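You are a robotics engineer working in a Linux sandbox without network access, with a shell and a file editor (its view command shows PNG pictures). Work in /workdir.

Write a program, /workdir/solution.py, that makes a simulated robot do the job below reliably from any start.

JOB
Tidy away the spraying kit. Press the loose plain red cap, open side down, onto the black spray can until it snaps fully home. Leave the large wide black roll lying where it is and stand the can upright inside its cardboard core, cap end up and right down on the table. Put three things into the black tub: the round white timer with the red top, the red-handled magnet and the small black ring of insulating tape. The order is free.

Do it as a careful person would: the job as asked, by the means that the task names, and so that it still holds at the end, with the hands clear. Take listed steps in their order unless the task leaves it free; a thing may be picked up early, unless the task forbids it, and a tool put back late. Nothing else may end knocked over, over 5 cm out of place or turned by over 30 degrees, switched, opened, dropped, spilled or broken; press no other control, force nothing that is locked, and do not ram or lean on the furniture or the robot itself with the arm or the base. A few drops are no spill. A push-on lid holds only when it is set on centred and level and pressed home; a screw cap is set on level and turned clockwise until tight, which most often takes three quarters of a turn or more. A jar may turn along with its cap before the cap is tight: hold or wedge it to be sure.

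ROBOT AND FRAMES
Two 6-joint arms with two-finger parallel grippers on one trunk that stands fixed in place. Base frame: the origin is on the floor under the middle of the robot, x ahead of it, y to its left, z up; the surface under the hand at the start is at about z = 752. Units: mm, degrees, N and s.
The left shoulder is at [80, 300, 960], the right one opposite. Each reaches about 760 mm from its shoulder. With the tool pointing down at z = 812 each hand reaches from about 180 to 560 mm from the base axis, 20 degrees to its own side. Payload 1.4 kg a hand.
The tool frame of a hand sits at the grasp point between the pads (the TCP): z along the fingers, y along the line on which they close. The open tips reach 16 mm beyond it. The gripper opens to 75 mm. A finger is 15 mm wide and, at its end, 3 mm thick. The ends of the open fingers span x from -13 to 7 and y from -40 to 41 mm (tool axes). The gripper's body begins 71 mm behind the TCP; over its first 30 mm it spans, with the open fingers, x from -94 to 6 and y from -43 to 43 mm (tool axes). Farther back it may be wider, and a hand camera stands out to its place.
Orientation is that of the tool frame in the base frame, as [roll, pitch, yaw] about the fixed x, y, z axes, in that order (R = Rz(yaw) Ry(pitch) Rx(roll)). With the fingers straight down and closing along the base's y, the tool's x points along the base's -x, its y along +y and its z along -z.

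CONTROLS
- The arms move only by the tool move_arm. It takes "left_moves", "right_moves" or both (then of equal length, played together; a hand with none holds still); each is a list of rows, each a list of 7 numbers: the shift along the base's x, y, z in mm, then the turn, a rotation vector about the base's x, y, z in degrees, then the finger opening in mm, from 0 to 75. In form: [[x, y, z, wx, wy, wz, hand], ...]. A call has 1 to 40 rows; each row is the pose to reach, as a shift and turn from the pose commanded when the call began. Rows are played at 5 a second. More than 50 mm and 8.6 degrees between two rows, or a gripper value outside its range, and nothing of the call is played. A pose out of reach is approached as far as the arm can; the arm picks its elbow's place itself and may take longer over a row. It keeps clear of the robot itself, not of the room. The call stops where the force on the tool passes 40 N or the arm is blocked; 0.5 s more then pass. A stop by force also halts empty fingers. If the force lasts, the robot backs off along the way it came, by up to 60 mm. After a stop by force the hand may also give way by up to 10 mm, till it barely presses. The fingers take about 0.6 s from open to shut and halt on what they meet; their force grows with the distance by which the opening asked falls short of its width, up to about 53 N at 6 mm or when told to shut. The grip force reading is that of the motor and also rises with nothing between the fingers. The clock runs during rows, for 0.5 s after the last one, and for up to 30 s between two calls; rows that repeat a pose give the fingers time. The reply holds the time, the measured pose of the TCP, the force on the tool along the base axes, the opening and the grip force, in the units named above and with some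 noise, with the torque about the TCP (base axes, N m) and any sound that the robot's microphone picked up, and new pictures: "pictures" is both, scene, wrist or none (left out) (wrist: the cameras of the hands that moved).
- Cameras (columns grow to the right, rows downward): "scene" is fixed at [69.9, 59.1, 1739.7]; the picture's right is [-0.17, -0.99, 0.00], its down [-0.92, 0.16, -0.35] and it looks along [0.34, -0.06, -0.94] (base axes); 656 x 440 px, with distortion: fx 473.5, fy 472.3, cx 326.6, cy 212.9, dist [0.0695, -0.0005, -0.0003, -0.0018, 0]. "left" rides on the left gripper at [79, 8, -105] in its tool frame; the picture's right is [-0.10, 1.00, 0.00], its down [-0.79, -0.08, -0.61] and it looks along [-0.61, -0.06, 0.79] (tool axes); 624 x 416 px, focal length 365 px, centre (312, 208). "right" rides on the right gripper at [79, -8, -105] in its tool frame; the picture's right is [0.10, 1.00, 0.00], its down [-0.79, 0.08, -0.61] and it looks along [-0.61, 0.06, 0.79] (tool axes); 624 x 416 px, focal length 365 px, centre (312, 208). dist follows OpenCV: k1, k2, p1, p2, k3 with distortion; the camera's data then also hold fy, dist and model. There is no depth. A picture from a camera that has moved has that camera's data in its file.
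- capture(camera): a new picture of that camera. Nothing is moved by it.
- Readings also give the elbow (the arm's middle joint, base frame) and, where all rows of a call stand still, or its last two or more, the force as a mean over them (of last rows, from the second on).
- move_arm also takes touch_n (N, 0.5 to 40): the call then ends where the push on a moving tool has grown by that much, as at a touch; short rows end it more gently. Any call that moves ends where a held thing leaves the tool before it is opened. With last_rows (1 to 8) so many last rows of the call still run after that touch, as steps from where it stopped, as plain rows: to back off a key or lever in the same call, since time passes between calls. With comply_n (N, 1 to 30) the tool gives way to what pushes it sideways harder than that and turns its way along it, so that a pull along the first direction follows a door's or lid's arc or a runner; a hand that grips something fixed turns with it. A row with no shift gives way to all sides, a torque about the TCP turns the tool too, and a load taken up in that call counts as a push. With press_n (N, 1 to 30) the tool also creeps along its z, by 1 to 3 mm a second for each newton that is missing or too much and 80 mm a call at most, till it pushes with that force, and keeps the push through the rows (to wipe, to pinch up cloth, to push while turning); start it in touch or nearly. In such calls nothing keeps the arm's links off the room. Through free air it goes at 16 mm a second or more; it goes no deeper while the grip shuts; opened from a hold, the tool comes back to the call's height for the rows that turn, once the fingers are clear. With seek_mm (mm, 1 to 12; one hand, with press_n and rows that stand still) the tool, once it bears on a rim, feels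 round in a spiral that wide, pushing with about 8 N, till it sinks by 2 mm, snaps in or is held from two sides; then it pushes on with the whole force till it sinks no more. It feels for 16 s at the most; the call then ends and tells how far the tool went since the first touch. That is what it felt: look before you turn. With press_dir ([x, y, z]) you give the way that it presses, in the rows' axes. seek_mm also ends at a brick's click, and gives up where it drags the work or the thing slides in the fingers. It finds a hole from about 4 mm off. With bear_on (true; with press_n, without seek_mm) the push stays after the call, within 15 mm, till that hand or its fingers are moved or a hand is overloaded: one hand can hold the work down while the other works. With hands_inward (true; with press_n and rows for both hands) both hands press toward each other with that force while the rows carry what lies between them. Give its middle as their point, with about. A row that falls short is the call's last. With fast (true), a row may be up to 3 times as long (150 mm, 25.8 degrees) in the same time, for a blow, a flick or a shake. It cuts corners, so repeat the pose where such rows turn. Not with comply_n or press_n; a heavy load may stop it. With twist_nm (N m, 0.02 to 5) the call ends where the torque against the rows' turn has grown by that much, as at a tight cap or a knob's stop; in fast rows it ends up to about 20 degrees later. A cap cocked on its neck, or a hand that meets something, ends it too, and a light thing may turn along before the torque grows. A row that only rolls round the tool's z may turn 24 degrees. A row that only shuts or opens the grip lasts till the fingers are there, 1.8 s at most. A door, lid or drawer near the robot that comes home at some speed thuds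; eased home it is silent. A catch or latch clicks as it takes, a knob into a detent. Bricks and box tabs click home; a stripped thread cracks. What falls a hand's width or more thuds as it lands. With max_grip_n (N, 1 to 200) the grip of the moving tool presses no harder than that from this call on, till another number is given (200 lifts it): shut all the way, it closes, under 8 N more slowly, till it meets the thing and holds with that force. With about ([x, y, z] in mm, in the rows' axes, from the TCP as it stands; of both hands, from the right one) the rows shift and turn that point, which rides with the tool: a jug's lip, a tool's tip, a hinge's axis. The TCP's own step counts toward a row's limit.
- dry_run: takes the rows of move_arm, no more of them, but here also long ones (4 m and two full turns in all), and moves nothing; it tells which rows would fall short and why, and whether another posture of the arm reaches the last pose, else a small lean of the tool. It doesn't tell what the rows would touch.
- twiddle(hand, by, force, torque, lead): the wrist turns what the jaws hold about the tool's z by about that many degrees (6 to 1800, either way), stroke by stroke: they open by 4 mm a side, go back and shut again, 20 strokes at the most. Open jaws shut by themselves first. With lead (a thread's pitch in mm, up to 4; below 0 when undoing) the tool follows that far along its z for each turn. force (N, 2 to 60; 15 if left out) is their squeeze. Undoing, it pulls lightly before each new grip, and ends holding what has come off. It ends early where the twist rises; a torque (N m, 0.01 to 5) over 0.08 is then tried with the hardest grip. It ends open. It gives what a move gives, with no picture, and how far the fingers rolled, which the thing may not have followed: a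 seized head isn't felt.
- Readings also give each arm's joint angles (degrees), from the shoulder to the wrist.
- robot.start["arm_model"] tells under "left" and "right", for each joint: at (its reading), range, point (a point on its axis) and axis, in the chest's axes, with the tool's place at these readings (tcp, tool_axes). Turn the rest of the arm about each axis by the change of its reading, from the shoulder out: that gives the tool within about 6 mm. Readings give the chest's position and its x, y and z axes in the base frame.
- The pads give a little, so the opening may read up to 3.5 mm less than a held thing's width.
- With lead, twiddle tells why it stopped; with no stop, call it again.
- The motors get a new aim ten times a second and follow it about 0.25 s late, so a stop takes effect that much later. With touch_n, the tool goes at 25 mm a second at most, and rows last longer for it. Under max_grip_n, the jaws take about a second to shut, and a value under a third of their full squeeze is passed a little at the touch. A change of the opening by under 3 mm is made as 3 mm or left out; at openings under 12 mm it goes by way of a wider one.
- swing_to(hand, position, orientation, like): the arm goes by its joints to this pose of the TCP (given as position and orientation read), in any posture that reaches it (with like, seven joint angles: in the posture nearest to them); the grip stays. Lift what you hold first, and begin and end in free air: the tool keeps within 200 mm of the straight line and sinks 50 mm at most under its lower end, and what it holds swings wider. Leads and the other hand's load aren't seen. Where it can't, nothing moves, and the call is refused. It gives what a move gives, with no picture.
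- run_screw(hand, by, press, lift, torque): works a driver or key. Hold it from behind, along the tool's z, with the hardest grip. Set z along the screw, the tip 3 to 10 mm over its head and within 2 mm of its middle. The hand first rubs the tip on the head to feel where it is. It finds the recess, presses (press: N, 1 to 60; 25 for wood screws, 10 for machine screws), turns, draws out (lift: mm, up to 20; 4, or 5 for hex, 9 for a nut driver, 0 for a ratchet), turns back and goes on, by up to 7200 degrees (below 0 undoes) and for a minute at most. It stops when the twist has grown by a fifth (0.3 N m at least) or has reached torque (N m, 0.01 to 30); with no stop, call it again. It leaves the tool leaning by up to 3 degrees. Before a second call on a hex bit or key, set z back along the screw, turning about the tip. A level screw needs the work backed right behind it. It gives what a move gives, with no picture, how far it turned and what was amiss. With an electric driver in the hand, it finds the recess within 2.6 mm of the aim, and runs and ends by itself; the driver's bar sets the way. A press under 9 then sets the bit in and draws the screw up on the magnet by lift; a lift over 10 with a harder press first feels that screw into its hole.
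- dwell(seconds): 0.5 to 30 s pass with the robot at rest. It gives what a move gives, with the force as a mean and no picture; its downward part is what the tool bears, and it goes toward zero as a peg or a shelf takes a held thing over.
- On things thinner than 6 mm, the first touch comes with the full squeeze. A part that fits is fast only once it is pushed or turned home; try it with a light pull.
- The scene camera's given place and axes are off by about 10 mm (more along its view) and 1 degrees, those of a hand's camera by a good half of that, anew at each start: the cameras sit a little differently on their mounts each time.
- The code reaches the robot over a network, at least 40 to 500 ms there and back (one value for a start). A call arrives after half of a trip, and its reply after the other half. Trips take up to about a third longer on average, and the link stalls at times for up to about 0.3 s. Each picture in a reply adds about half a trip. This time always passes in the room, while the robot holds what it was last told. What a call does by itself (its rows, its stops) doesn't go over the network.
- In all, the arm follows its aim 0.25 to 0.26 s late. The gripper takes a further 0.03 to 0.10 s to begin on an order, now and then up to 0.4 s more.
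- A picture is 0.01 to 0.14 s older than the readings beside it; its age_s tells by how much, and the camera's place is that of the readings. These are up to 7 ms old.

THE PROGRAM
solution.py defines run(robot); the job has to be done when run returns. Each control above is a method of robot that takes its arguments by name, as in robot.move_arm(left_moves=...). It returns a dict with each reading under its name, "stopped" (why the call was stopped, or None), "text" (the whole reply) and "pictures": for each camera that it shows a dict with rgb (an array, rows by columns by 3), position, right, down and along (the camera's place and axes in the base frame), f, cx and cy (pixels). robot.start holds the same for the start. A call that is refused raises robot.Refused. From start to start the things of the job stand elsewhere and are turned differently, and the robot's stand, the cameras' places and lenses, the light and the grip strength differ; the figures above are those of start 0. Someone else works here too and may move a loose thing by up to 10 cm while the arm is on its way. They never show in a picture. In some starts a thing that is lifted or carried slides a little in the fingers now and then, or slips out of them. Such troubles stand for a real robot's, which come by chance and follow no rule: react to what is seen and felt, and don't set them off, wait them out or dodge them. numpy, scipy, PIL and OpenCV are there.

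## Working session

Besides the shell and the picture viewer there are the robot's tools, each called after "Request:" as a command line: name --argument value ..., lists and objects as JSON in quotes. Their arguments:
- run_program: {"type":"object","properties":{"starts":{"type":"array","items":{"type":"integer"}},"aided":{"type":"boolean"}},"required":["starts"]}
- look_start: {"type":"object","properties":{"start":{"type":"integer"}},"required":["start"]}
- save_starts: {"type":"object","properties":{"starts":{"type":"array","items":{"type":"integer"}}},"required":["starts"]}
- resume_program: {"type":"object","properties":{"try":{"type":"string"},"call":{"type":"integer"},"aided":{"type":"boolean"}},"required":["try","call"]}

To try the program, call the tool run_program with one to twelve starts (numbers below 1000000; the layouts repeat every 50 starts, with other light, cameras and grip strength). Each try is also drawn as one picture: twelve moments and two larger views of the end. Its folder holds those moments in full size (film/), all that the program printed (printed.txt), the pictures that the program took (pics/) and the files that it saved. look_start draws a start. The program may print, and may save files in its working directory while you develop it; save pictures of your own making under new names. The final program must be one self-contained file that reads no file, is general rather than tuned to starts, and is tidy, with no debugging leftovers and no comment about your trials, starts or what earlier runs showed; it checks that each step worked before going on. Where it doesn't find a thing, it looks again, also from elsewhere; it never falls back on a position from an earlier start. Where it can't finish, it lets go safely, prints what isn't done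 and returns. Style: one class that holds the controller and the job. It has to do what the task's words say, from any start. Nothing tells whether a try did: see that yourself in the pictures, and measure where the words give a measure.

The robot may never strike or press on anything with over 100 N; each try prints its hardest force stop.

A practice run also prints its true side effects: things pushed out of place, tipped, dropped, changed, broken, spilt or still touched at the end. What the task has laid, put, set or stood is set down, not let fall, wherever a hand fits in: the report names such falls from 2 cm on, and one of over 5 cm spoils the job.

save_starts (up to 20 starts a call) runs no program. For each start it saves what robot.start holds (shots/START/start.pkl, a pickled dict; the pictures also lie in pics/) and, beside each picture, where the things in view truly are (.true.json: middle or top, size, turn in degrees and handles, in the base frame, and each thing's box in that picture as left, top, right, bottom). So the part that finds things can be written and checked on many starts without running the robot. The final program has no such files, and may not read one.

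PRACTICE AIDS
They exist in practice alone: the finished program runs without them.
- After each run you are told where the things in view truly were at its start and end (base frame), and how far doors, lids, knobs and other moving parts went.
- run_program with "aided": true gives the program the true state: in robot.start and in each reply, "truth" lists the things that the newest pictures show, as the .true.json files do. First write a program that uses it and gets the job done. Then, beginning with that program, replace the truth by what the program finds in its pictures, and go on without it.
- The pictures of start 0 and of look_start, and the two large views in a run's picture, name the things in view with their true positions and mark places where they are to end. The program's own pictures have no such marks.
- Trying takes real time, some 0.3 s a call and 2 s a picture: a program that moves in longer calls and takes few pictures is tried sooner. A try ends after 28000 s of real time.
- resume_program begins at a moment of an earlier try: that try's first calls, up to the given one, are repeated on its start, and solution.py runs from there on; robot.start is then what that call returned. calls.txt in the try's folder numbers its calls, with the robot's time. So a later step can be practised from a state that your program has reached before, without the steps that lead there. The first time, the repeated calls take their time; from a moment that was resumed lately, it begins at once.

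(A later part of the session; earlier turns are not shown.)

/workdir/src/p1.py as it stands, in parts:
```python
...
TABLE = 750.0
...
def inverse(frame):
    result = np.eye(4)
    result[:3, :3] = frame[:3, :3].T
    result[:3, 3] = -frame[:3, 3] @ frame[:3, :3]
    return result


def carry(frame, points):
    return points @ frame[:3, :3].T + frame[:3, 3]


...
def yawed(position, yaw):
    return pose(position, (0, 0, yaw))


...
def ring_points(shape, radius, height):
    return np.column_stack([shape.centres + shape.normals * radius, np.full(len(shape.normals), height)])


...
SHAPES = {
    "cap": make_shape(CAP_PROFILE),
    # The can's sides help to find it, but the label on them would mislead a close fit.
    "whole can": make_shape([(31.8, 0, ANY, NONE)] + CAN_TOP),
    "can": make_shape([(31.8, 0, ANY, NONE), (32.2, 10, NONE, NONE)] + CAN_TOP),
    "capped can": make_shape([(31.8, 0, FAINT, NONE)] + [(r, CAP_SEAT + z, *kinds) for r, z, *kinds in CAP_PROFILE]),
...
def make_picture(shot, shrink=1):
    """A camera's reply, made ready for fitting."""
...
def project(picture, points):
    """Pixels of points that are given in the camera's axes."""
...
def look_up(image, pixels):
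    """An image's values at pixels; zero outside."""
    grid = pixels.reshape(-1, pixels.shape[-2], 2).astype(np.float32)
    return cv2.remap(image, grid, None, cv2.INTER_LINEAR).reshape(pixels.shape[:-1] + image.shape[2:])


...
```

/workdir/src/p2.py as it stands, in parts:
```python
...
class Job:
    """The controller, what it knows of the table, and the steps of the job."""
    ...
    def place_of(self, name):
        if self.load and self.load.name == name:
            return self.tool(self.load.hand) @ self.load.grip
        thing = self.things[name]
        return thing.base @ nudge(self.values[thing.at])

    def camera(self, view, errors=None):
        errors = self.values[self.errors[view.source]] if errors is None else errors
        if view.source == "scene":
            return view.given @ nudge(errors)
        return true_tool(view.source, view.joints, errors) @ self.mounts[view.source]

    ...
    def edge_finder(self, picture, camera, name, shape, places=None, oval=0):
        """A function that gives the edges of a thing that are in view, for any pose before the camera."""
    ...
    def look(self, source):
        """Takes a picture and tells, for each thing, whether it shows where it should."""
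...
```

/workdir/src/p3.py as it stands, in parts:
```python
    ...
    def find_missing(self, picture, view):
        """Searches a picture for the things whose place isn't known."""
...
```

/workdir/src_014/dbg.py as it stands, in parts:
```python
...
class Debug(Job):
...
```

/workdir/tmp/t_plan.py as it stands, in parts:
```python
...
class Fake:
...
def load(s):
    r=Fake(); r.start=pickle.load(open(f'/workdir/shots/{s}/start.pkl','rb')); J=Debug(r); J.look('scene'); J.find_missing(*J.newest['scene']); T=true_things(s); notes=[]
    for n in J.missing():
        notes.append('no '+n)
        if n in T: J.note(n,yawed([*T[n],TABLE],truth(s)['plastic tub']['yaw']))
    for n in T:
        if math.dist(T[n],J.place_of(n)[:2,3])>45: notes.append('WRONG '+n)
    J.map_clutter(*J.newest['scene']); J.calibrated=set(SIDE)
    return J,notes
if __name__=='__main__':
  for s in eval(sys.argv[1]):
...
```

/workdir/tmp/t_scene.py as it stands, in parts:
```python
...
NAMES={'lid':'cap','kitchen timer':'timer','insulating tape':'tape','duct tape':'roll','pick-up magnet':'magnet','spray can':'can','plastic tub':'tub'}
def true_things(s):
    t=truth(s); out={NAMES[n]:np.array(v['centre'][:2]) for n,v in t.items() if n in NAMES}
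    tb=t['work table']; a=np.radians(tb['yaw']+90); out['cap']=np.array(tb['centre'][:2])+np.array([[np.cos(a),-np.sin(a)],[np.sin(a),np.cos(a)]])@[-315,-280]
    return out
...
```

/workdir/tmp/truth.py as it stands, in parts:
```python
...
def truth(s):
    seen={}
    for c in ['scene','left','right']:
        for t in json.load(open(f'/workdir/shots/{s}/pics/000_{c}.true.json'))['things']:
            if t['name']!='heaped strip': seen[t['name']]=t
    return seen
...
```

View /workdir/tmp/m.png

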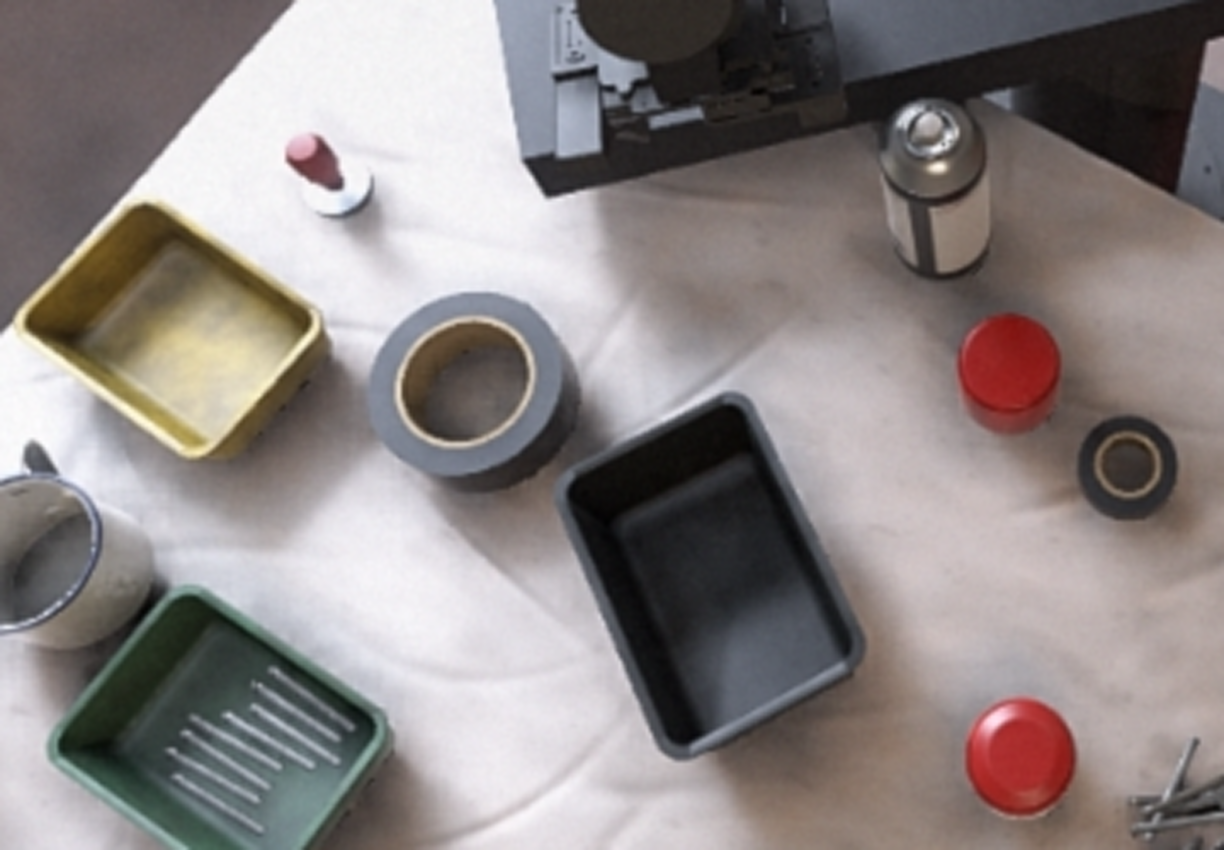

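```bash
cd /workdir; grep -v "  g \|fingers [lr]" runs/015_start34/log.txt | grep "search\|SURVEY\|TROUBLE\|PLAN\|SLIDE\|MISSED" | tail -n +10 | cut -c1-200 | awk 'NR<34 || /TROUBLE|PLAN|SURVEY|MISSED/' | head -70
```

```text
 22.2 search roll 700,-300:0.31 515,-150:0.33 875,-120:0.24 315,-100:0.17
 29.5 search roll 700,-300:0.31 515,-150:0.33 875,-120:0.26 85,-435:0.26
 33.8 search roll 500,-150:0.85 830,-300:0.21 890,-235:0.21 800,-365:0.19
 38.2 SURVEY {'tub': [738, 52, 750], 'cap': [468, 118, 750], 'timer': [547, 117, 750], 'tape': [540, 263, 750], 'can': [328, -58, 750], 'magnet': [501, -331, 750], 'roll': [496, -151, 750]} real 102 c
 50.9 PLAN cap left tilt 20 at [ 3.  0. 33.] w 64 from [458. 120. 750.] hd -24 gap 15 -> can [  0.   0. 147.] hd -54 gap 13 score 12.2
103.3 LOOK 15 scene roll 1.0/0.28; timer 1.0/0.87; tape 1.0/0.85; tub 1.0/0.71; magnet 1.0/0.58; can 1.0/0.81; roll 1.0/0.28 MISSED roll
103.3 search roll 695,-295:0.30 505,-145:0.33 855,-110:0.27 850,-375:0.20
107.7 search roll 690,-295:0.31 505,-145:0.33 855,-110:0.26 850,-375:0.21
114.6 search roll 695,-295:0.31 505,-145:0.33 865,-110:0.26 80,-440:0.27
122.1 search roll 690,-295:0.30 505,-145:0.33 855,-110:0.26 80,-440:0.27
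127.6 search roll 505,-150:0.85 870,-120:0.23 810,100:0.20 650,-300:0.18
132.2 SURVEY {'tub': [730, 57, 750], 'timer': [538, 120, 750], 'tape': [528, 266, 750], 'can': [319, -59, 750], 'magnet': [497, -330, 750], 'roll': [503, -150, 750]} real 369 cpu 29 s, call 67
132.2 PLAN timer left tilt 20 at [ 3.  0. 38.] w 62 from [538. 120. 750.] hd -21 gap 51 -> None [425. -45. 750.] hd -43 gap 17 score 13.7
202.2 LOOK 25 scene roll 1.0/0.27; timer 1.0/0.85; tape 1.0/0.86; tub 1.0/0.71; magnet 1.0/0.59; can 1.0/0.82; roll 1.0/0.27 MISSED roll
202.2 search roll 690,-295:0.31 505,-145:0.33 855,-115:0.27 845,-380:0.20
206.8 search roll 690,-295:0.32 505,-145:0.32 855,-115:0.27 845,-380:0.20
213.5 search roll 690,-295:0.31 505,-145:0.33 855,-115:0.26 80,-435:0.25
220.9 search roll 690,-295:0.31 505,-145:0.32 855,-115:0.26 80,-435:0.25
226.7 search roll 505,-150:0.84 870,-120:0.21 820,100:0.20 650,-295:0.17
231.5 SURVEY {'tub': [730, 56, 750], 'timer': [426, -46, 750], 'tape': [528, 266, 750], 'can': [319, -58, 750], 'magnet': [497, -329, 750], 'roll': [504, -150, 750]} real 694 cpu 70 s, call 106
231.5 SLIDE left tilt 46 at [-65.6 -59.9  85.5] from [730.   56.4] to [576.9 112.1] score -4.2
299.6 LOOK 33 scene roll 1.0/0.27; timer 1.0/0.85; tape 1.0/0.83; tub 1.0/0.70; magnet 1.0/0.58; can 1.0/0.81; roll 1.0/0.27 MISSED roll
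299.6 search roll 690,-295:0.30 505,-145:0.33 855,-115:0.26 850,-380:0.20
304.5 search roll 505,-145:0.37 690,-295:0.31 855,-115:0.27 850,-375:0.20
311.5 search roll 690,-295:0.31 505,-145:0.33 855,-110:0.26 80,-435:0.25
318.8 search roll 690,-295:0.30 505,-145:0.33 855,-115:0.26 80,-435:0.25
324.6 search roll 505,-150:0.84 610,225:0.13 885,-80:0.19 870,-115:0.20
329.5 SURVEY {'tub': [576, 114, 750], 'timer': [427, -46, 751], 'tape': [528, 266, 750], 'can': [320, -58, 750], 'magnet': [498, -329, 750], 'roll': [504, -150, 750]} real 971 cpu 104 s, call 148
366.5 PLAN magnet right tilt 25 at [ 2.7  0.  52. ] w 24 from [ 497. -329.  750.] hd 8 gap 16 -> None [500.  15. 750.] hd 36 gap 29 score 8.0
413.9 TROUBLE the magnet has slipped from the fingers
423.6 LOOK 44 scene roll 1.0/0.27; timer 1.0/0.85; tape 1.0/0.84; tub 1.0/0.71; can 1.0/0.81; roll 1.0/0.27 MISSED roll
423.6 search roll 690,-290:0.31 505,-145:0.33 855,-115:0.27 845,-375:0.20
423.6 search magnet 505,-330:0.60 205,400:0.41 175,425:0.42 290,410:0.35
454.1 SURVEY {'tub': [576, 113, 750], 'timer': [427, -46, 751], 'tape': [528, 266, 750], 'can': [320, -57, 750], 'magnet': [505, -329, 750], 'roll': [504, -149, 750]} real 1288 cpu 168 s, call 187
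454.1 PLAN magnet right tilt 55 at [-5.7  0.  62. ] w 24 from [ 505. -329.  750.] hd 20 gap 25 -> tub [-40.   8.   3.] hd 54 gap 12 score 7.0
490.4 TROUBLE the magnet has slipped from the fingers
500.8 LOOK 51 scene roll 1.0/0.27; timer 1.0/0.84; tape 1.0/0.83; tub 1.0/0.71; can 1.0/0.80; roll 1.0/0.27 MISSED roll
532.3 SURVEY {'tub': [576, 113, 750], 'timer': [427, -46, 751], 'tape': [528, 266, 750], 'can': [320, -57, 750], 'magnet': [507, -328, 750], 'roll': [504, -149, 750]} real 1472 cpu 200 s, call 216
532.3 PLAN magnet right tilt 55 at [-5.7  0.  62. ] w 24 from [ 507. -328.  750.] hd 20 gap 20 -> tub [-40.   8.   3.] hd 54 gap 12 score 7.0
609.7 LOOK 62 scene roll 1.0/0.31; timer 1.0/0.85; tape 1.0/0.83; tub 1.0/0.70; can 1.0/0.80; roll 1.0/0.31 MISSED roll
639.4 SURVEY {'tub': [576, 112, 750], 'timer': [427, -46, 751], 'tape': [528, 266, 749], 'can': [320, -57, 750], 'roll': [504, -149, 750]} real 1749 cpu 238 s, call 262
639.4 PLAN tape left tilt 30 at [-5.  23.5 21.9] w 14 from [528. 266. 749.] hd 8 gap 16 -> tub [24.  0.  3.] hd -21 gap 7 score 5.8
704.7 LOOK 73 scene roll 1.0/0.31; timer 1.0/0.85; tub 1.0/0.72; can 1.0/0.81; roll 1.0/0.31 MISSED roll
732.4 SURVEY {'tub': [579, 114, 750], 'timer': [426, -46, 751], 'can': [320, -58, 750], 'roll': [504, -149, 750]} real 1961 cpu 265 s, call 306
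732.4 PLAN timer left tilt 35 at [-0.3  0.  48. ] w 62 from [426. -46. 751.] hd -79 gap 14 -> tub [29.  2. 23.] hd -32 gap 13 score 10.2
787.7 LOOK 84 scene roll 1.0/0.31; tub 1.0/0.73; can 1.0/0.80; roll 1.0/0.31 MISSED roll
812.7 SURVEY {'tub': [580, 115, 750], 'can': [320, -59, 750], 'roll': [504, -150, 750]} real 2124 cpu 278 s, call 351
854.4 LOOK 92 scene roll 1.0/0.27; tub 1.0/0.71; can 1.0/0.81; roll 1.0/0.27 MISSED roll
879.6 SURVEY {'tub': [719, 54, 750], 'can': [320, -58, 750], 'roll': [504, -150, 750]} real 2284 cpu 288 s, call 387
879.6 PLAN can right tilt 20 at [ -1.    0.  153.3] w 65 from [320. -58. 750.] hd 43 gap 85 -> roll [0. 0. 0.] hd 19 gap 89 score 15.0
904.3 LOOK 102 scene roll 0.6/0.32; tub 1.0/0.72; roll 0.6/0.32 MISSED roll
904.3 TROUBLE the roll is no longer where it was
913.0 LOOK 103 scene roll 1.0/0.28; tub 1.0/0.71; roll 1.0/0.28 MISSED roll
913.0 SURVEY {'tub': [720, 52, 750], 'can': [262, -299, 906]} real 2377 cpu 294 s, call 409
913.0 PLAN can right tilt 20 at [ -1.    0.  153.3] w 65 -> None [365. -60. 750.] hd 38 gap 99 score 15.0
961.4 SURVEY {'tub': [720, 52, 750], 'can': [367, -58, 750], 'roll': [504, -149, 750]} real 2486 cpu 303 s, call 434
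961.4 PLAN can right tilt 20 at [ -1.    0.  153.3] w 65 from [367. -58. 750.] hd 38 gap 98 -> roll [0. 0. 0.] hd 19 gap 89 score 15.0
1009.0 LOOK 118 scene roll 0.8/0.28; tub 1.0/0.70; can 0.9/0.75; roll 0.8/0.28 MISSED roll
1057.3 SURVEY {'tub': [720, 52, 750], 'can': [505, -150, 750]} real 2722 cpu 322 s, call 493
```

```bash
cd /workdir && for s in 31 26; do grep -B5 "TROUBLE.*slid" runs/015_start$s/log.txt | grep -v "  g " | cut -c1-200; grep -B14 "TROUBLE.*slid" runs/015_start$s/log.txt | grep "LOOK" | cut -c1-200;  echo; done; grep -B7 "TROUBLE.*slipped" runs/015_start34/log.txt | cut -c1-200
```

```text
431.2   fingers l 71 -> 71.5 grip 0.0
435.1 TROUBLE the timer has slid in the fingers
--
504.6   fingers l 71 -> 70.6 grip 0.1
508.7 TROUBLE the timer has slid in the fingers
417.6 LOOK 40 left timer 0.8/0.79; tub 0.3/0.63 
425.1 LOOK 41 left timer 0.7/0.76 d[ -0.   -0.1 -15.4  -0.2   0.2   0.1]; tub 0.2/0.69  MOVED timer [ -0.6   0.4 -15.4]
492.3 LOOK 46 left timer 0.8/0.81; tub 0.1/0.00  MOVED timer [-1.6  1.8 -0.4]
499.9 LOOK 47 left timer 0.7/0.76 d[ -1.3   0.4 -14.9   0.1   0.8  -0. ]; tub 0.2/0.62  MOVED timer [ -1.3   0.8 -14.9]

287.8   fingers r 36 -> 36.0 grip 0.1
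291.6 TROUBLE the magnet has slid in the fingers
275.2 LOOK 22 right roll 0.3/0.82; magnet 1.0/0.56; can 0.2/0.80 
282.7 LOOK 23 right magnet 0.8/0.59 d[ -0.7   1.3 -21.6   1.2  -0.4  -0. ]; roll 0.6/0.79; can 0.3/0.88  MOVED magnet [ -1.2   1.  -21.8]

403.0 LOOK 42 right roll 0.3/0.85; magnet 1.0/0.56 
405.1   g r [ 499. -329.  802.] miss [ 1.5  0.4  1.8  0.1 -0.3 -0.1] F [-5.0, 0.4, 0.8] b0 o 48.0 
407.6   fingers r 0 -> 24.0 grip 22.6
408.8   g r [ 501. -329.  806.] miss [ 0.2 -0.4 -0.6 -0.   0.   0. ] F [-0.2, -0.9, -3.8] b1 o 24.0 
410.3   g r [ 501. -329.  834.] miss [ 1.2  1.4  0.  -0.   0.1 -0.1] F [0.3, -0.4, -3.6] b1 o 24.0 
410.3 LOOK 43 right magnet 0.8/0.42 d[ 0.4  0.1  0.1  0.5 -0.1 -0.1]; roll 0.4/0.87 
413.9   g r [ 502. -328.  883.] miss [ 3.6 -0.8 -1.3  0.2 -1.1 -0.1] F [0.3, 0.1, -0.3] b1 o 0.0 stopped in row 4 (right hand): the held thing left the tool;
413.9 TROUBLE the magnet has slipped from the fingers
--
480.9   g r [ 499. -332.  827.] miss [ 0.5  0.1  0.3  0.1 -0.4 -0.1] F [0.1, 0.1, 2.1] b0 o 48.0 
482.3   g r [ 499. -332.  814.] miss [-1.9  0.2 -0.1 -0.1  0.4  0. ] F [-3.0, 1.0, 1.7] b0 o 48.0 
482.3 LOOK 50 right roll 0.5/0.56; tub 0.2/0.83; magnet 1.0/0.64 
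484.5   g r [ 499. -332.  812.] miss [ 0.4  0.4 -0.2  0.1  0.2  0. ] F [-3.7, 1.1, 2.2] b0 o 48.0 
487.1   fingers r 0 -> 25.2 grip 24.3
488.2   g r [ 499. -332.  813.] miss [ 2.   0.6  0.9 -0.  -0.6 -0.3] F [-0.9, -0.4, -5.3] b1 o 24.9 
490.4   g r [ 499. -332.  841.] miss [ 5.4 -1.6  6.1  0.5 -1.4 -0.7] F [0.2, 0.3, 0.0] b1 o 0.0 stopped in row 4 (right hand): the held thing left the tool;
490.4 TROUBLE the magnet has slipped from the fingers
```

Request:
save_starts --starts '[50,51,52,53,54,55,56,57,58,59,60,61,62,63,64,65,66,67,68,69]'

```text
shots/50: start.pkl, pics/000_scene.true.json, pics/000_right.true.json, pics/000_left.true.json
shots/51: start.pkl, pics/000_scene.true.json, pics/000_right.true.json, pics/000_left.true.json
shots/52: start.pkl, pics/000_scene.true.json, pics/000_right.true.json, pics/000_left.true.json
shots/53: start.pkl, pics/000_scene.true.json, pics/000_right.true.json, pics/000_left.true.json
shots/54: start.pkl, pics/000_scene.true.json, pics/000_right.true.json, pics/000_left.true.json
shots/55: start.pkl, pics/000_scene.true.json, pics/000_right.true.json, pics/000_left.true.json
shots/56: start.pkl, pics/000_scene.true.json, pics/000_right.true.json, pics/000_left.true.json
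shots/57: start.pkl, pics/000_scene.true.json, pics/000_right.true.json, pics/000_left.true.json
shots/58: start.pkl, pics/000_scene.true.json, pics/000_right.true.json, pics/000_left.true.json
shots/59: start.pkl, pics/000_scene.true.json, pics/000_right.true.json, pics/000_left.true.json
shots/60: start.pkl, pics/000_scene.true.json, pics/000_right.true.json, pics/000_left.true.json
shots/61: start.pkl, pics/000_scene.true.json, pics/000_right.true.json, pics/000_left.true.json
shots/62: start.pkl, pics/000_scene.true.json, pics/000_right.true.json, pics/000_left.true.json
shots/63: start.pkl, pics/000_scene.true.json, pics/000_right.true.json, pics/000_left.true.json
shots/64: start.pkl, pics/000_scene.true.json, pics/000_right.true.json, pics/000_left.true.json
shots/65: start.pkl, pics/000_scene.true.json, pics/000_right.true.json, pics/000_left.true.json
shots/66: start.pkl, pics/000_scene.true.json, pics/000_right.true.json, pics/000_left.true.json
shots/67: start.pkl, pics/000_scene.true.json, pics/000_right.true.json, pics/000_left.true.json
shots/68: start.pkl, pics/000_scene.true.json, pics/000_right.true.json, pics/000_left.true.json
shots/69: start.pkl, pics/000_scene.true.json, pics/000_right.true.json, pics/000_left.true.json
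```

Request:
save_starts --starts '[70,71,72,73,74,75,76,77,78,79,80,81,82,83,84,85,86,87,88,89]'

```text
shots/70: start.pkl, pics/000_scene.true.json, pics/000_right.true.json, pics/000_left.true.json
shots/71: start.pkl, pics/000_scene.true.json, pics/000_right.true.json, pics/000_left.true.json
shots/72: start.pkl, pics/000_scene.true.json, pics/000_right.true.json, pics/000_left.true.json
shots/73: start.pkl, pics/000_scene.true.json, pics/000_right.true.json, pics/000_left.true.json
shots/74: start.pkl, pics/000_scene.true.json, pics/000_right.true.json, pics/000_left.true.json
shots/75: start.pkl, pics/000_scene.true.json, pics/000_right.true.json, pics/000_left.true.json
shots/76: start.pkl, pics/000_scene.true.json, pics/000_right.true.json, pics/000_left.true.json
shots/77: start.pkl, pics/000_scene.true.json, pics/000_right.true.json, pics/000_left.true.json
shots/78: start.pkl, pics/000_scene.true.json, pics/000_right.true.json, pics/000_left.true.json
shots/79: start.pkl, pics/000_scene.true.json, pics/000_right.true.json, pics/000_left.true.json
shots/80: start.pkl, pics/000_scene.true.json, pics/000_right.true.json, pics/000_left.true.json
shots/81: start.pkl, pics/000_scene.true.json, pics/000_right.true.json, pics/000_left.true.json
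shots/82: start.pkl, pics/000_scene.true.json, pics/000_right.true.json, pics/000_left.true.json
shots/83: start.pkl, pics/000_scene.true.json, pics/000_right.true.json, pics/000_left.true.json
shots/84: start.pkl, pics/000_scene.true.json, pics/000_right.true.json, pics/000_left.true.json
shots/85: start.pkl, pics/000_scene.true.json, pics/000_right.true.json, pics/000_left.true.json
shots/86: start.pkl, pics/000_scene.true.json, pics/000_right.true.json, pics/000_left.true.json
shots/87: start.pkl, pics/000_scene.true.json, pics/000_right.true.json, pics/000_left.true.json
shots/88: start.pkl, pics/000_scene.true.json, pics/000_right.true.json, pics/000_left.true.json
shots/89: start.pkl, pics/000_scene.true.json, pics/000_right.true.json, pics/000_left.true.json
```

Request:
save_starts --starts '[105,128,138,155,178,188,205,228,238,134,184,234,133,183,124,174,125,129,132,123]'

```text
shots/105: start.pkl, pics/000_scene.true.json, pics/000_right.true.json, pics/000_left.true.json
shots/128: start.pkl, pics/000_scene.true.json, pics/000_right.true.json, pics/000_left.true.json
shots/138: start.pkl, pics/000_scene.true.json, pics/000_right.true.json, pics/000_left.true.json
shots/155: start.pkl, pics/000_scene.true.json, pics/000_right.true.json, pics/000_left.true.json
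shots/178: start.pkl, pics/000_scene.true.json, pics/000_right.true.json, pics/000_left.true.json
shots/188: start.pkl, pics/000_scene.true.json, pics/000_right.true.json, pics/000_left.true.json
shots/205: start.pkl, pics/000_scene.true.json, pics/000_right.true.json, pics/000_left.true.json
shots/228: start.pkl, pics/000_scene.true.json, pics/000_right.true.json, pics/000_left.true.json
shots/238: start.pkl, pics/000_scene.true.json, pics/000_right.true.json, pics/000_left.true.json
shots/134: start.pkl, pics/000_scene.true.json, pics/000_right.true.json, pics/000_left.true.json
shots/184: start.pkl, pics/000_scene.true.json, pics/000_right.true.json, pics/000_left.true.json
shots/234: start.pkl, pics/000_scene.true.json, pics/000_right.true.json, pics/000_left.true.json
shots/133: start.pkl, pics/000_scene.true.json, pics/000_right.true.json, pics/000_left.true.json
shots/183: start.pkl, pics/000_scene.true.json, pics/000_right.true.json, pics/000_left.true.json
shots/124: start.pkl, pics/000_scene.true.json, pics/000_right.true.json, pics/000_left.true.json
shots/174: start.pkl, pics/000_scene.true.json, pics/000_right.true.json, pics/000_left.true.json
shots/125: start.pkl, pics/000_scene.true.json, pics/000_right.true.json, pics/000_left.true.json
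shots/129: start.pkl, pics/000_scene.true.json, pics/000_right.true.json, pics/000_left.true.json
shots/132: start.pkl, pics/000_scene.true.json, pics/000_right.true.json, pics/000_left.true.json
shots/123: start.pkl, pics/000_scene.true.json, pics/000_right.true.json, pics/000_left.true.json
```

```bash
cd /workdir; export OPENBLAS_NUM_THREADS=1; cat tmp/t_scene.py | head -30; cat > tmp/t_find.py <<'EOF'
"""Scene detection on saved starts. Prints good/bad score per thing and its visible share."""
import sys; sys.path.insert(0,'/workdir/tmp')
from t_plan import *
ALL=sorted(int(d) for d in os.listdir('/workdir/shots') if d.isdigit())
def one(s):
    r=Fake(); r.start=pickle.load(open(f'/workdir/shots/{s}/start.pkl','rb')); J=Debug(r); S={}
    J.trace=lambda kind,*a: S.__setitem__(a[0],sorted(a[1],key=lambda e:-e[1])) if kind=='search' else None
    Job.look(J,'scene'); pic,view=J.newest['scene']; J.find_missing(pic,view); T=true_things(s); out={}
    for n in NAMES:
        if n not in T: continue
        good=[v for p,v in S.get(n,[]) if math.dist(p,T[n])<45]; bad=[v for p,v in S.get(n,[]) if math.dist(p,T[n])>=45]
        st='' if n in J.things and math.dist(T[n],J.place_of(n)[:2,3])<45 else 'NO' if n not in J.things else 'WRONG'
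        e=J.edge_finder(pic,J.camera(view),n,SHAPES[n]); e(inverse(J.camera(view))@yawed([*T[n],TABLE],truth(s).get('plastic tub',{'yaw':0})['yaw']))
        out[n]=(st,max(good+[0]),max(bad+[0]),e.share)
    return out
if __name__=='__main__':
    from multiprocessing import Pool
    starts=eval(sys.argv[1]); R=dict(zip(starts,Pool(2).map(one,starts,1)))
    if len(sys.argv)>2: pickle.dump(R,open('/workdir/tmp/find_%s.pkl'%sys.argv[2],'wb'))
    for n in NAMES:
        v=[(s,*R[s][n]) for s in R if n in R[s]]; vis=[x for x in v if x[4]>0.85]
        print(n,'visible %d'%len(vis),'low:',*['%d:%.2f%s'%(x[0],x[2],x[1]) for x in sorted(vis,key=lambda x:x[2])[:9]],'| median %.2f'%np.median([x[2] for x in vis]),'| bad:',*['%d:%.2f'%(x[0],x[3]) for x in sorted(v,key=lambda x:-x[3])[:7]],'| WRONG',[x[0] for x in v if x[1]=='WRONG'])
EOF
time python tmp/t_find.py ALL base
```

```text
import sys,pickle,time; sys.path.insert(0,'/workdir/src'); sys.path.insert(0,'/workdir/tmp')
from p1 import *
from truth import truth
NAMES={'lid':'cap','kitchen timer':'timer','insulating tape':'tape','duct tape':'roll','pick-up magnet':'magnet','spray can':'can','plastic tub':'tub'}
def true_things(s):
    t=truth(s); out={NAMES[n]:np.array(v['centre'][:2]) for n,v in t.items() if n in NAMES}
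    tb=t['work table']; a=np.radians(tb['yaw']+90); out['cap']=np.array(tb['centre'][:2])+np.array([[np.cos(a),-np.sin(a)],[np.sin(a),np.cos(a)]])@[-315,-280]
    return out
def arm_mask(pic,cam,st):
    for h in SIDE:
        q=np.delete(st[h+'_joint angles'],2); F=joint_frames(h,q); w=inverse(cam)
        cube=np.array(box((-1,1),(-1,1),(-1,1)))
        for a,b in zip(F[:4],F[1:5]): pic.free&=~cover(pic,carry(w,np.vstack([carry(a,cube*42),carry(b,cube*42)])),2)
        pic.free&=~cover(pic,carry(w@F[-1],np.vstack(hand_pieces(h,75)+[box((-140,0),(-35,35),(-135,-205))])),3)
if __name__=='__main__':
  for s in range(int(sys.argv[1]),int(sys.argv[2])):
    st=pickle.load(open(f'/workdir/shots/{s}/start.pkl','rb')); pic=make_picture(st['pictures']['scene']); cam=pic.placed; arm_mask(pic,cam,st); T=true_things(s); t0=time.time(); line=f'{s}:'
    for name in sys.argv[3].split(','):
        sh=SHAPES[name]; step=9 if name=='tub' else 5
        P=np.array(box(np.arange(50,900,step),np.arange(-800,800,step),[TABLE])); P=P[np.min([np.linalg.norm(P-arm_foot(h),axis=1) for h in SIDE],0)<880]
        top=project(pic,carry(inverse(cam),P+[0,0,sh.height])); P=P[(top>-10).all(1)&(top<(666,450)).all(1)]
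        rests=[yawed((0,0,0),a) for a in range(0,180,12)] if name=='tub' else [pose()]
        sc,k=sweep(pic,cam,sh,rests,P); c=[]
        for n in range(5):
            i=sc.argmax(); s0=sc[i]; sc[np.linalg.norm(P-P[i],axis=1)<30]=0
            def ed(pl):
                e=shape_edges(sh,inverse(pl)[:3,3]); return some_edges(e,in_view(pic,project(pic,carry(pl,e.points))))
            f=fit_outline(pic,ed,inverse(cam)@shifted(rests[k[i]],P[i]),np.diag([5,5,10,1,1,5.])**2)
            if f: 
                share=f.edges/len(shape_edges(sh,inverse(f.placed)[:3,3]).points)
tub visible 90 low: 30:0.62 72:0.62 80:0.62 52:0.63 22:0.64 31:0.64 34:0.64 76:0.65 81:0.67 | median 0.74 | bad: 10:0.60 0:0.59 71:0.57 55:0.50 2:0.47 84:0.45 105:0.45 | WRONG [55]
roll visible 30 low: 205:0.29NO 28:0.33NO 68:0.49 178:0.52 34:0.64 85:0.68 134:0.70 128:0.74 228:0.74 | median 0.79 | bad: 28:0.34 128:0.34 34:0.32 53:0.32 68:0.32 134:0.31 205:0.31 | WRONG []
cap visible 94 low: 3:0.75 5:0.78 34:0.81 67:0.81 184:0.82 78:0.84 86:0.84 205:0.84 0:0.85 | median 0.87 | bad: 54:0.87 84:0.87 18:0.86 53:0.85 155:0.85 228:0.85 13:0.84 | WRONG []
timer visible 97 low: 78:0.79 12:0.85 34:0.85 62:0.85 76:0.85 205:0.85 28:0.86 50:0.86 72:0.86 | median 0.88 | bad: 178:0.58 228:0.57 38:0.50 26:0.49 138:0.49 79:0.48 238:0.48 | WRONG []
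tape visible 91 low: 16:0.72 27:0.72 53:0.74 205:0.74 228:0.74 12:0.75 68:0.75 75:0.75 78:0.75 | median 0.83 | bad: 18:0.49 51:0.47 71:0.47 2:0.46 20:0.45 24:0.45 29:0.44 | WRONG []
can visible 91 low: 184:0.33NO 84:0.40NO 128:0.43NO 52:0.48 238:0.49 86:0.50 38:0.52 134:0.52 0:0.53 | median 0.63 | bad: 70:0.42 14:0.41 2:0.40 183:0.40 20:0.39 26:0.39 35:0.39 | WRONG []
magnet visible 65 low: 17:0.00NO 28:0.44NO 55:0.52 34:0.55 184:0.55 123:0.56 205:0.57 12:0.58 78:0.58 | median 0.69 | bad: 24:0.53 205:0.46 63:0.44 7:0.43 17:0.43 228:0.43 28:0.42 | WRONG []
real	6m43.382s
user	13m4.368s
sys	0m3.267s
```

```bash
cd /workdir && export OPENBLAS_NUM_THREADS=1; cat > tmp/t_crop.py <<'EOF'
import sys; sys.path.insert(0,'/workdir/tmp')
from t_plan import *
ims=[]
for s,n in eval(sys.argv[1]):
    st=pickle.load(open(f'/workdir/shots/{s}/start.pkl','rb')); pic=make_picture(st['pictures']['scene']); T=true_things(s)
    u,v=project(pic,carry(inverse(pic.placed),np.array([*T[n],TABLE+SHAPES[n].height/2]))).astype(int)
    im=np.pad(st['pictures']['scene']['rgb'][...,::-1],((60,60),(60,60),(0,0)))[v+10:v+110,u+10:u+110]; g=np.pad(pic.rgb.mean(2),60)[v+10:v+110,u+10:u+110]
    im=cv2.resize(im,None,fx=3,fy=3,interpolation=cv2.INTER_CUBIC); cv2.putText(im,'%d %s max %.2f'%(s,n,np.percentile(g,95)),(3,14),0,.5,(255,0,0),2); ims.append(im)
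    if n=='roll':
        p=project(pic,carry(inverse(pic.placed),ring_points(SHAPES[n],50,48)+[*T[n],TABLE])); print(s,np.percentile(look_up(pic.rgb,p[None])[0],[20,50,70],axis=0).round(2).tolist())
ims+=[ims[0]*0]*(-len(ims)%4); cv2.imwrite('/workdir/tmp/m.png',np.vstack([np.hstack(ims[i:i+4]) for i in range(0,len(ims),4)]))
EOF
python tmp/t_crop.py "[(s,'roll') for s in (205,68,178,34)]+[(s,'can') for s in (184,84,128,52)]+[(s,'magnet') for s in (17,55,24,205)]"; python - <<'EOF'
import pickle
R=pickle.load(open('/workdir/tmp/find_base.pkl','rb'))
print([(s,n,'%.2f %.2f %.2f'%v[1:]) for s in R for n,v in R[s].items() if v[0]=='NO' and v[3]>0.6])
EOF
```

```text
205 [[0.61, 0.58, 0.58], [0.72, 0.7, 0.68], [0.86, 0.8, 0.78]]
68 [[0.31, 0.26, 0.22], [0.44, 0.4, 0.36], [0.63, 0.58, 0.53]]
178 [[0.59, 0.55, 0.53], [0.73, 0.66, 0.63], [0.98, 0.89, 0.86]]
34 [[0.31, 0.27, 0.27], [0.35, 0.31, 0.3], [0.48, 0.42, 0.42]]
[(17, 'magnet', '0.00 0.43 1.00'), (28, 'roll', '0.33 0.34 1.00'), (28, 'magnet', '0.44 0.42 1.00'), (84, 'can', '0.40 0.37 1.00'), (88, 'can', '0.33 0.31 0.74'), (124, 'roll', '0.38 0.27 0.68'), (128, 'can', '0.43 0.35 1.00'), (138, 'can', '0.27 0.39 0.76'), (174, 'magnet', '0.42 0.27 0.65'), (184, 'can', '0.33 0.36 1.00'), (205, 'tub', '0.47 0.40 0.61'), (205, 'roll', '0.29 0.31 1.00'), (205, 'can', '0.35 0.34 0.67'), (228, 'cap', '0.53 0.85 0.61'), (228, 'can', '0.43 0.37 0.65')]
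```

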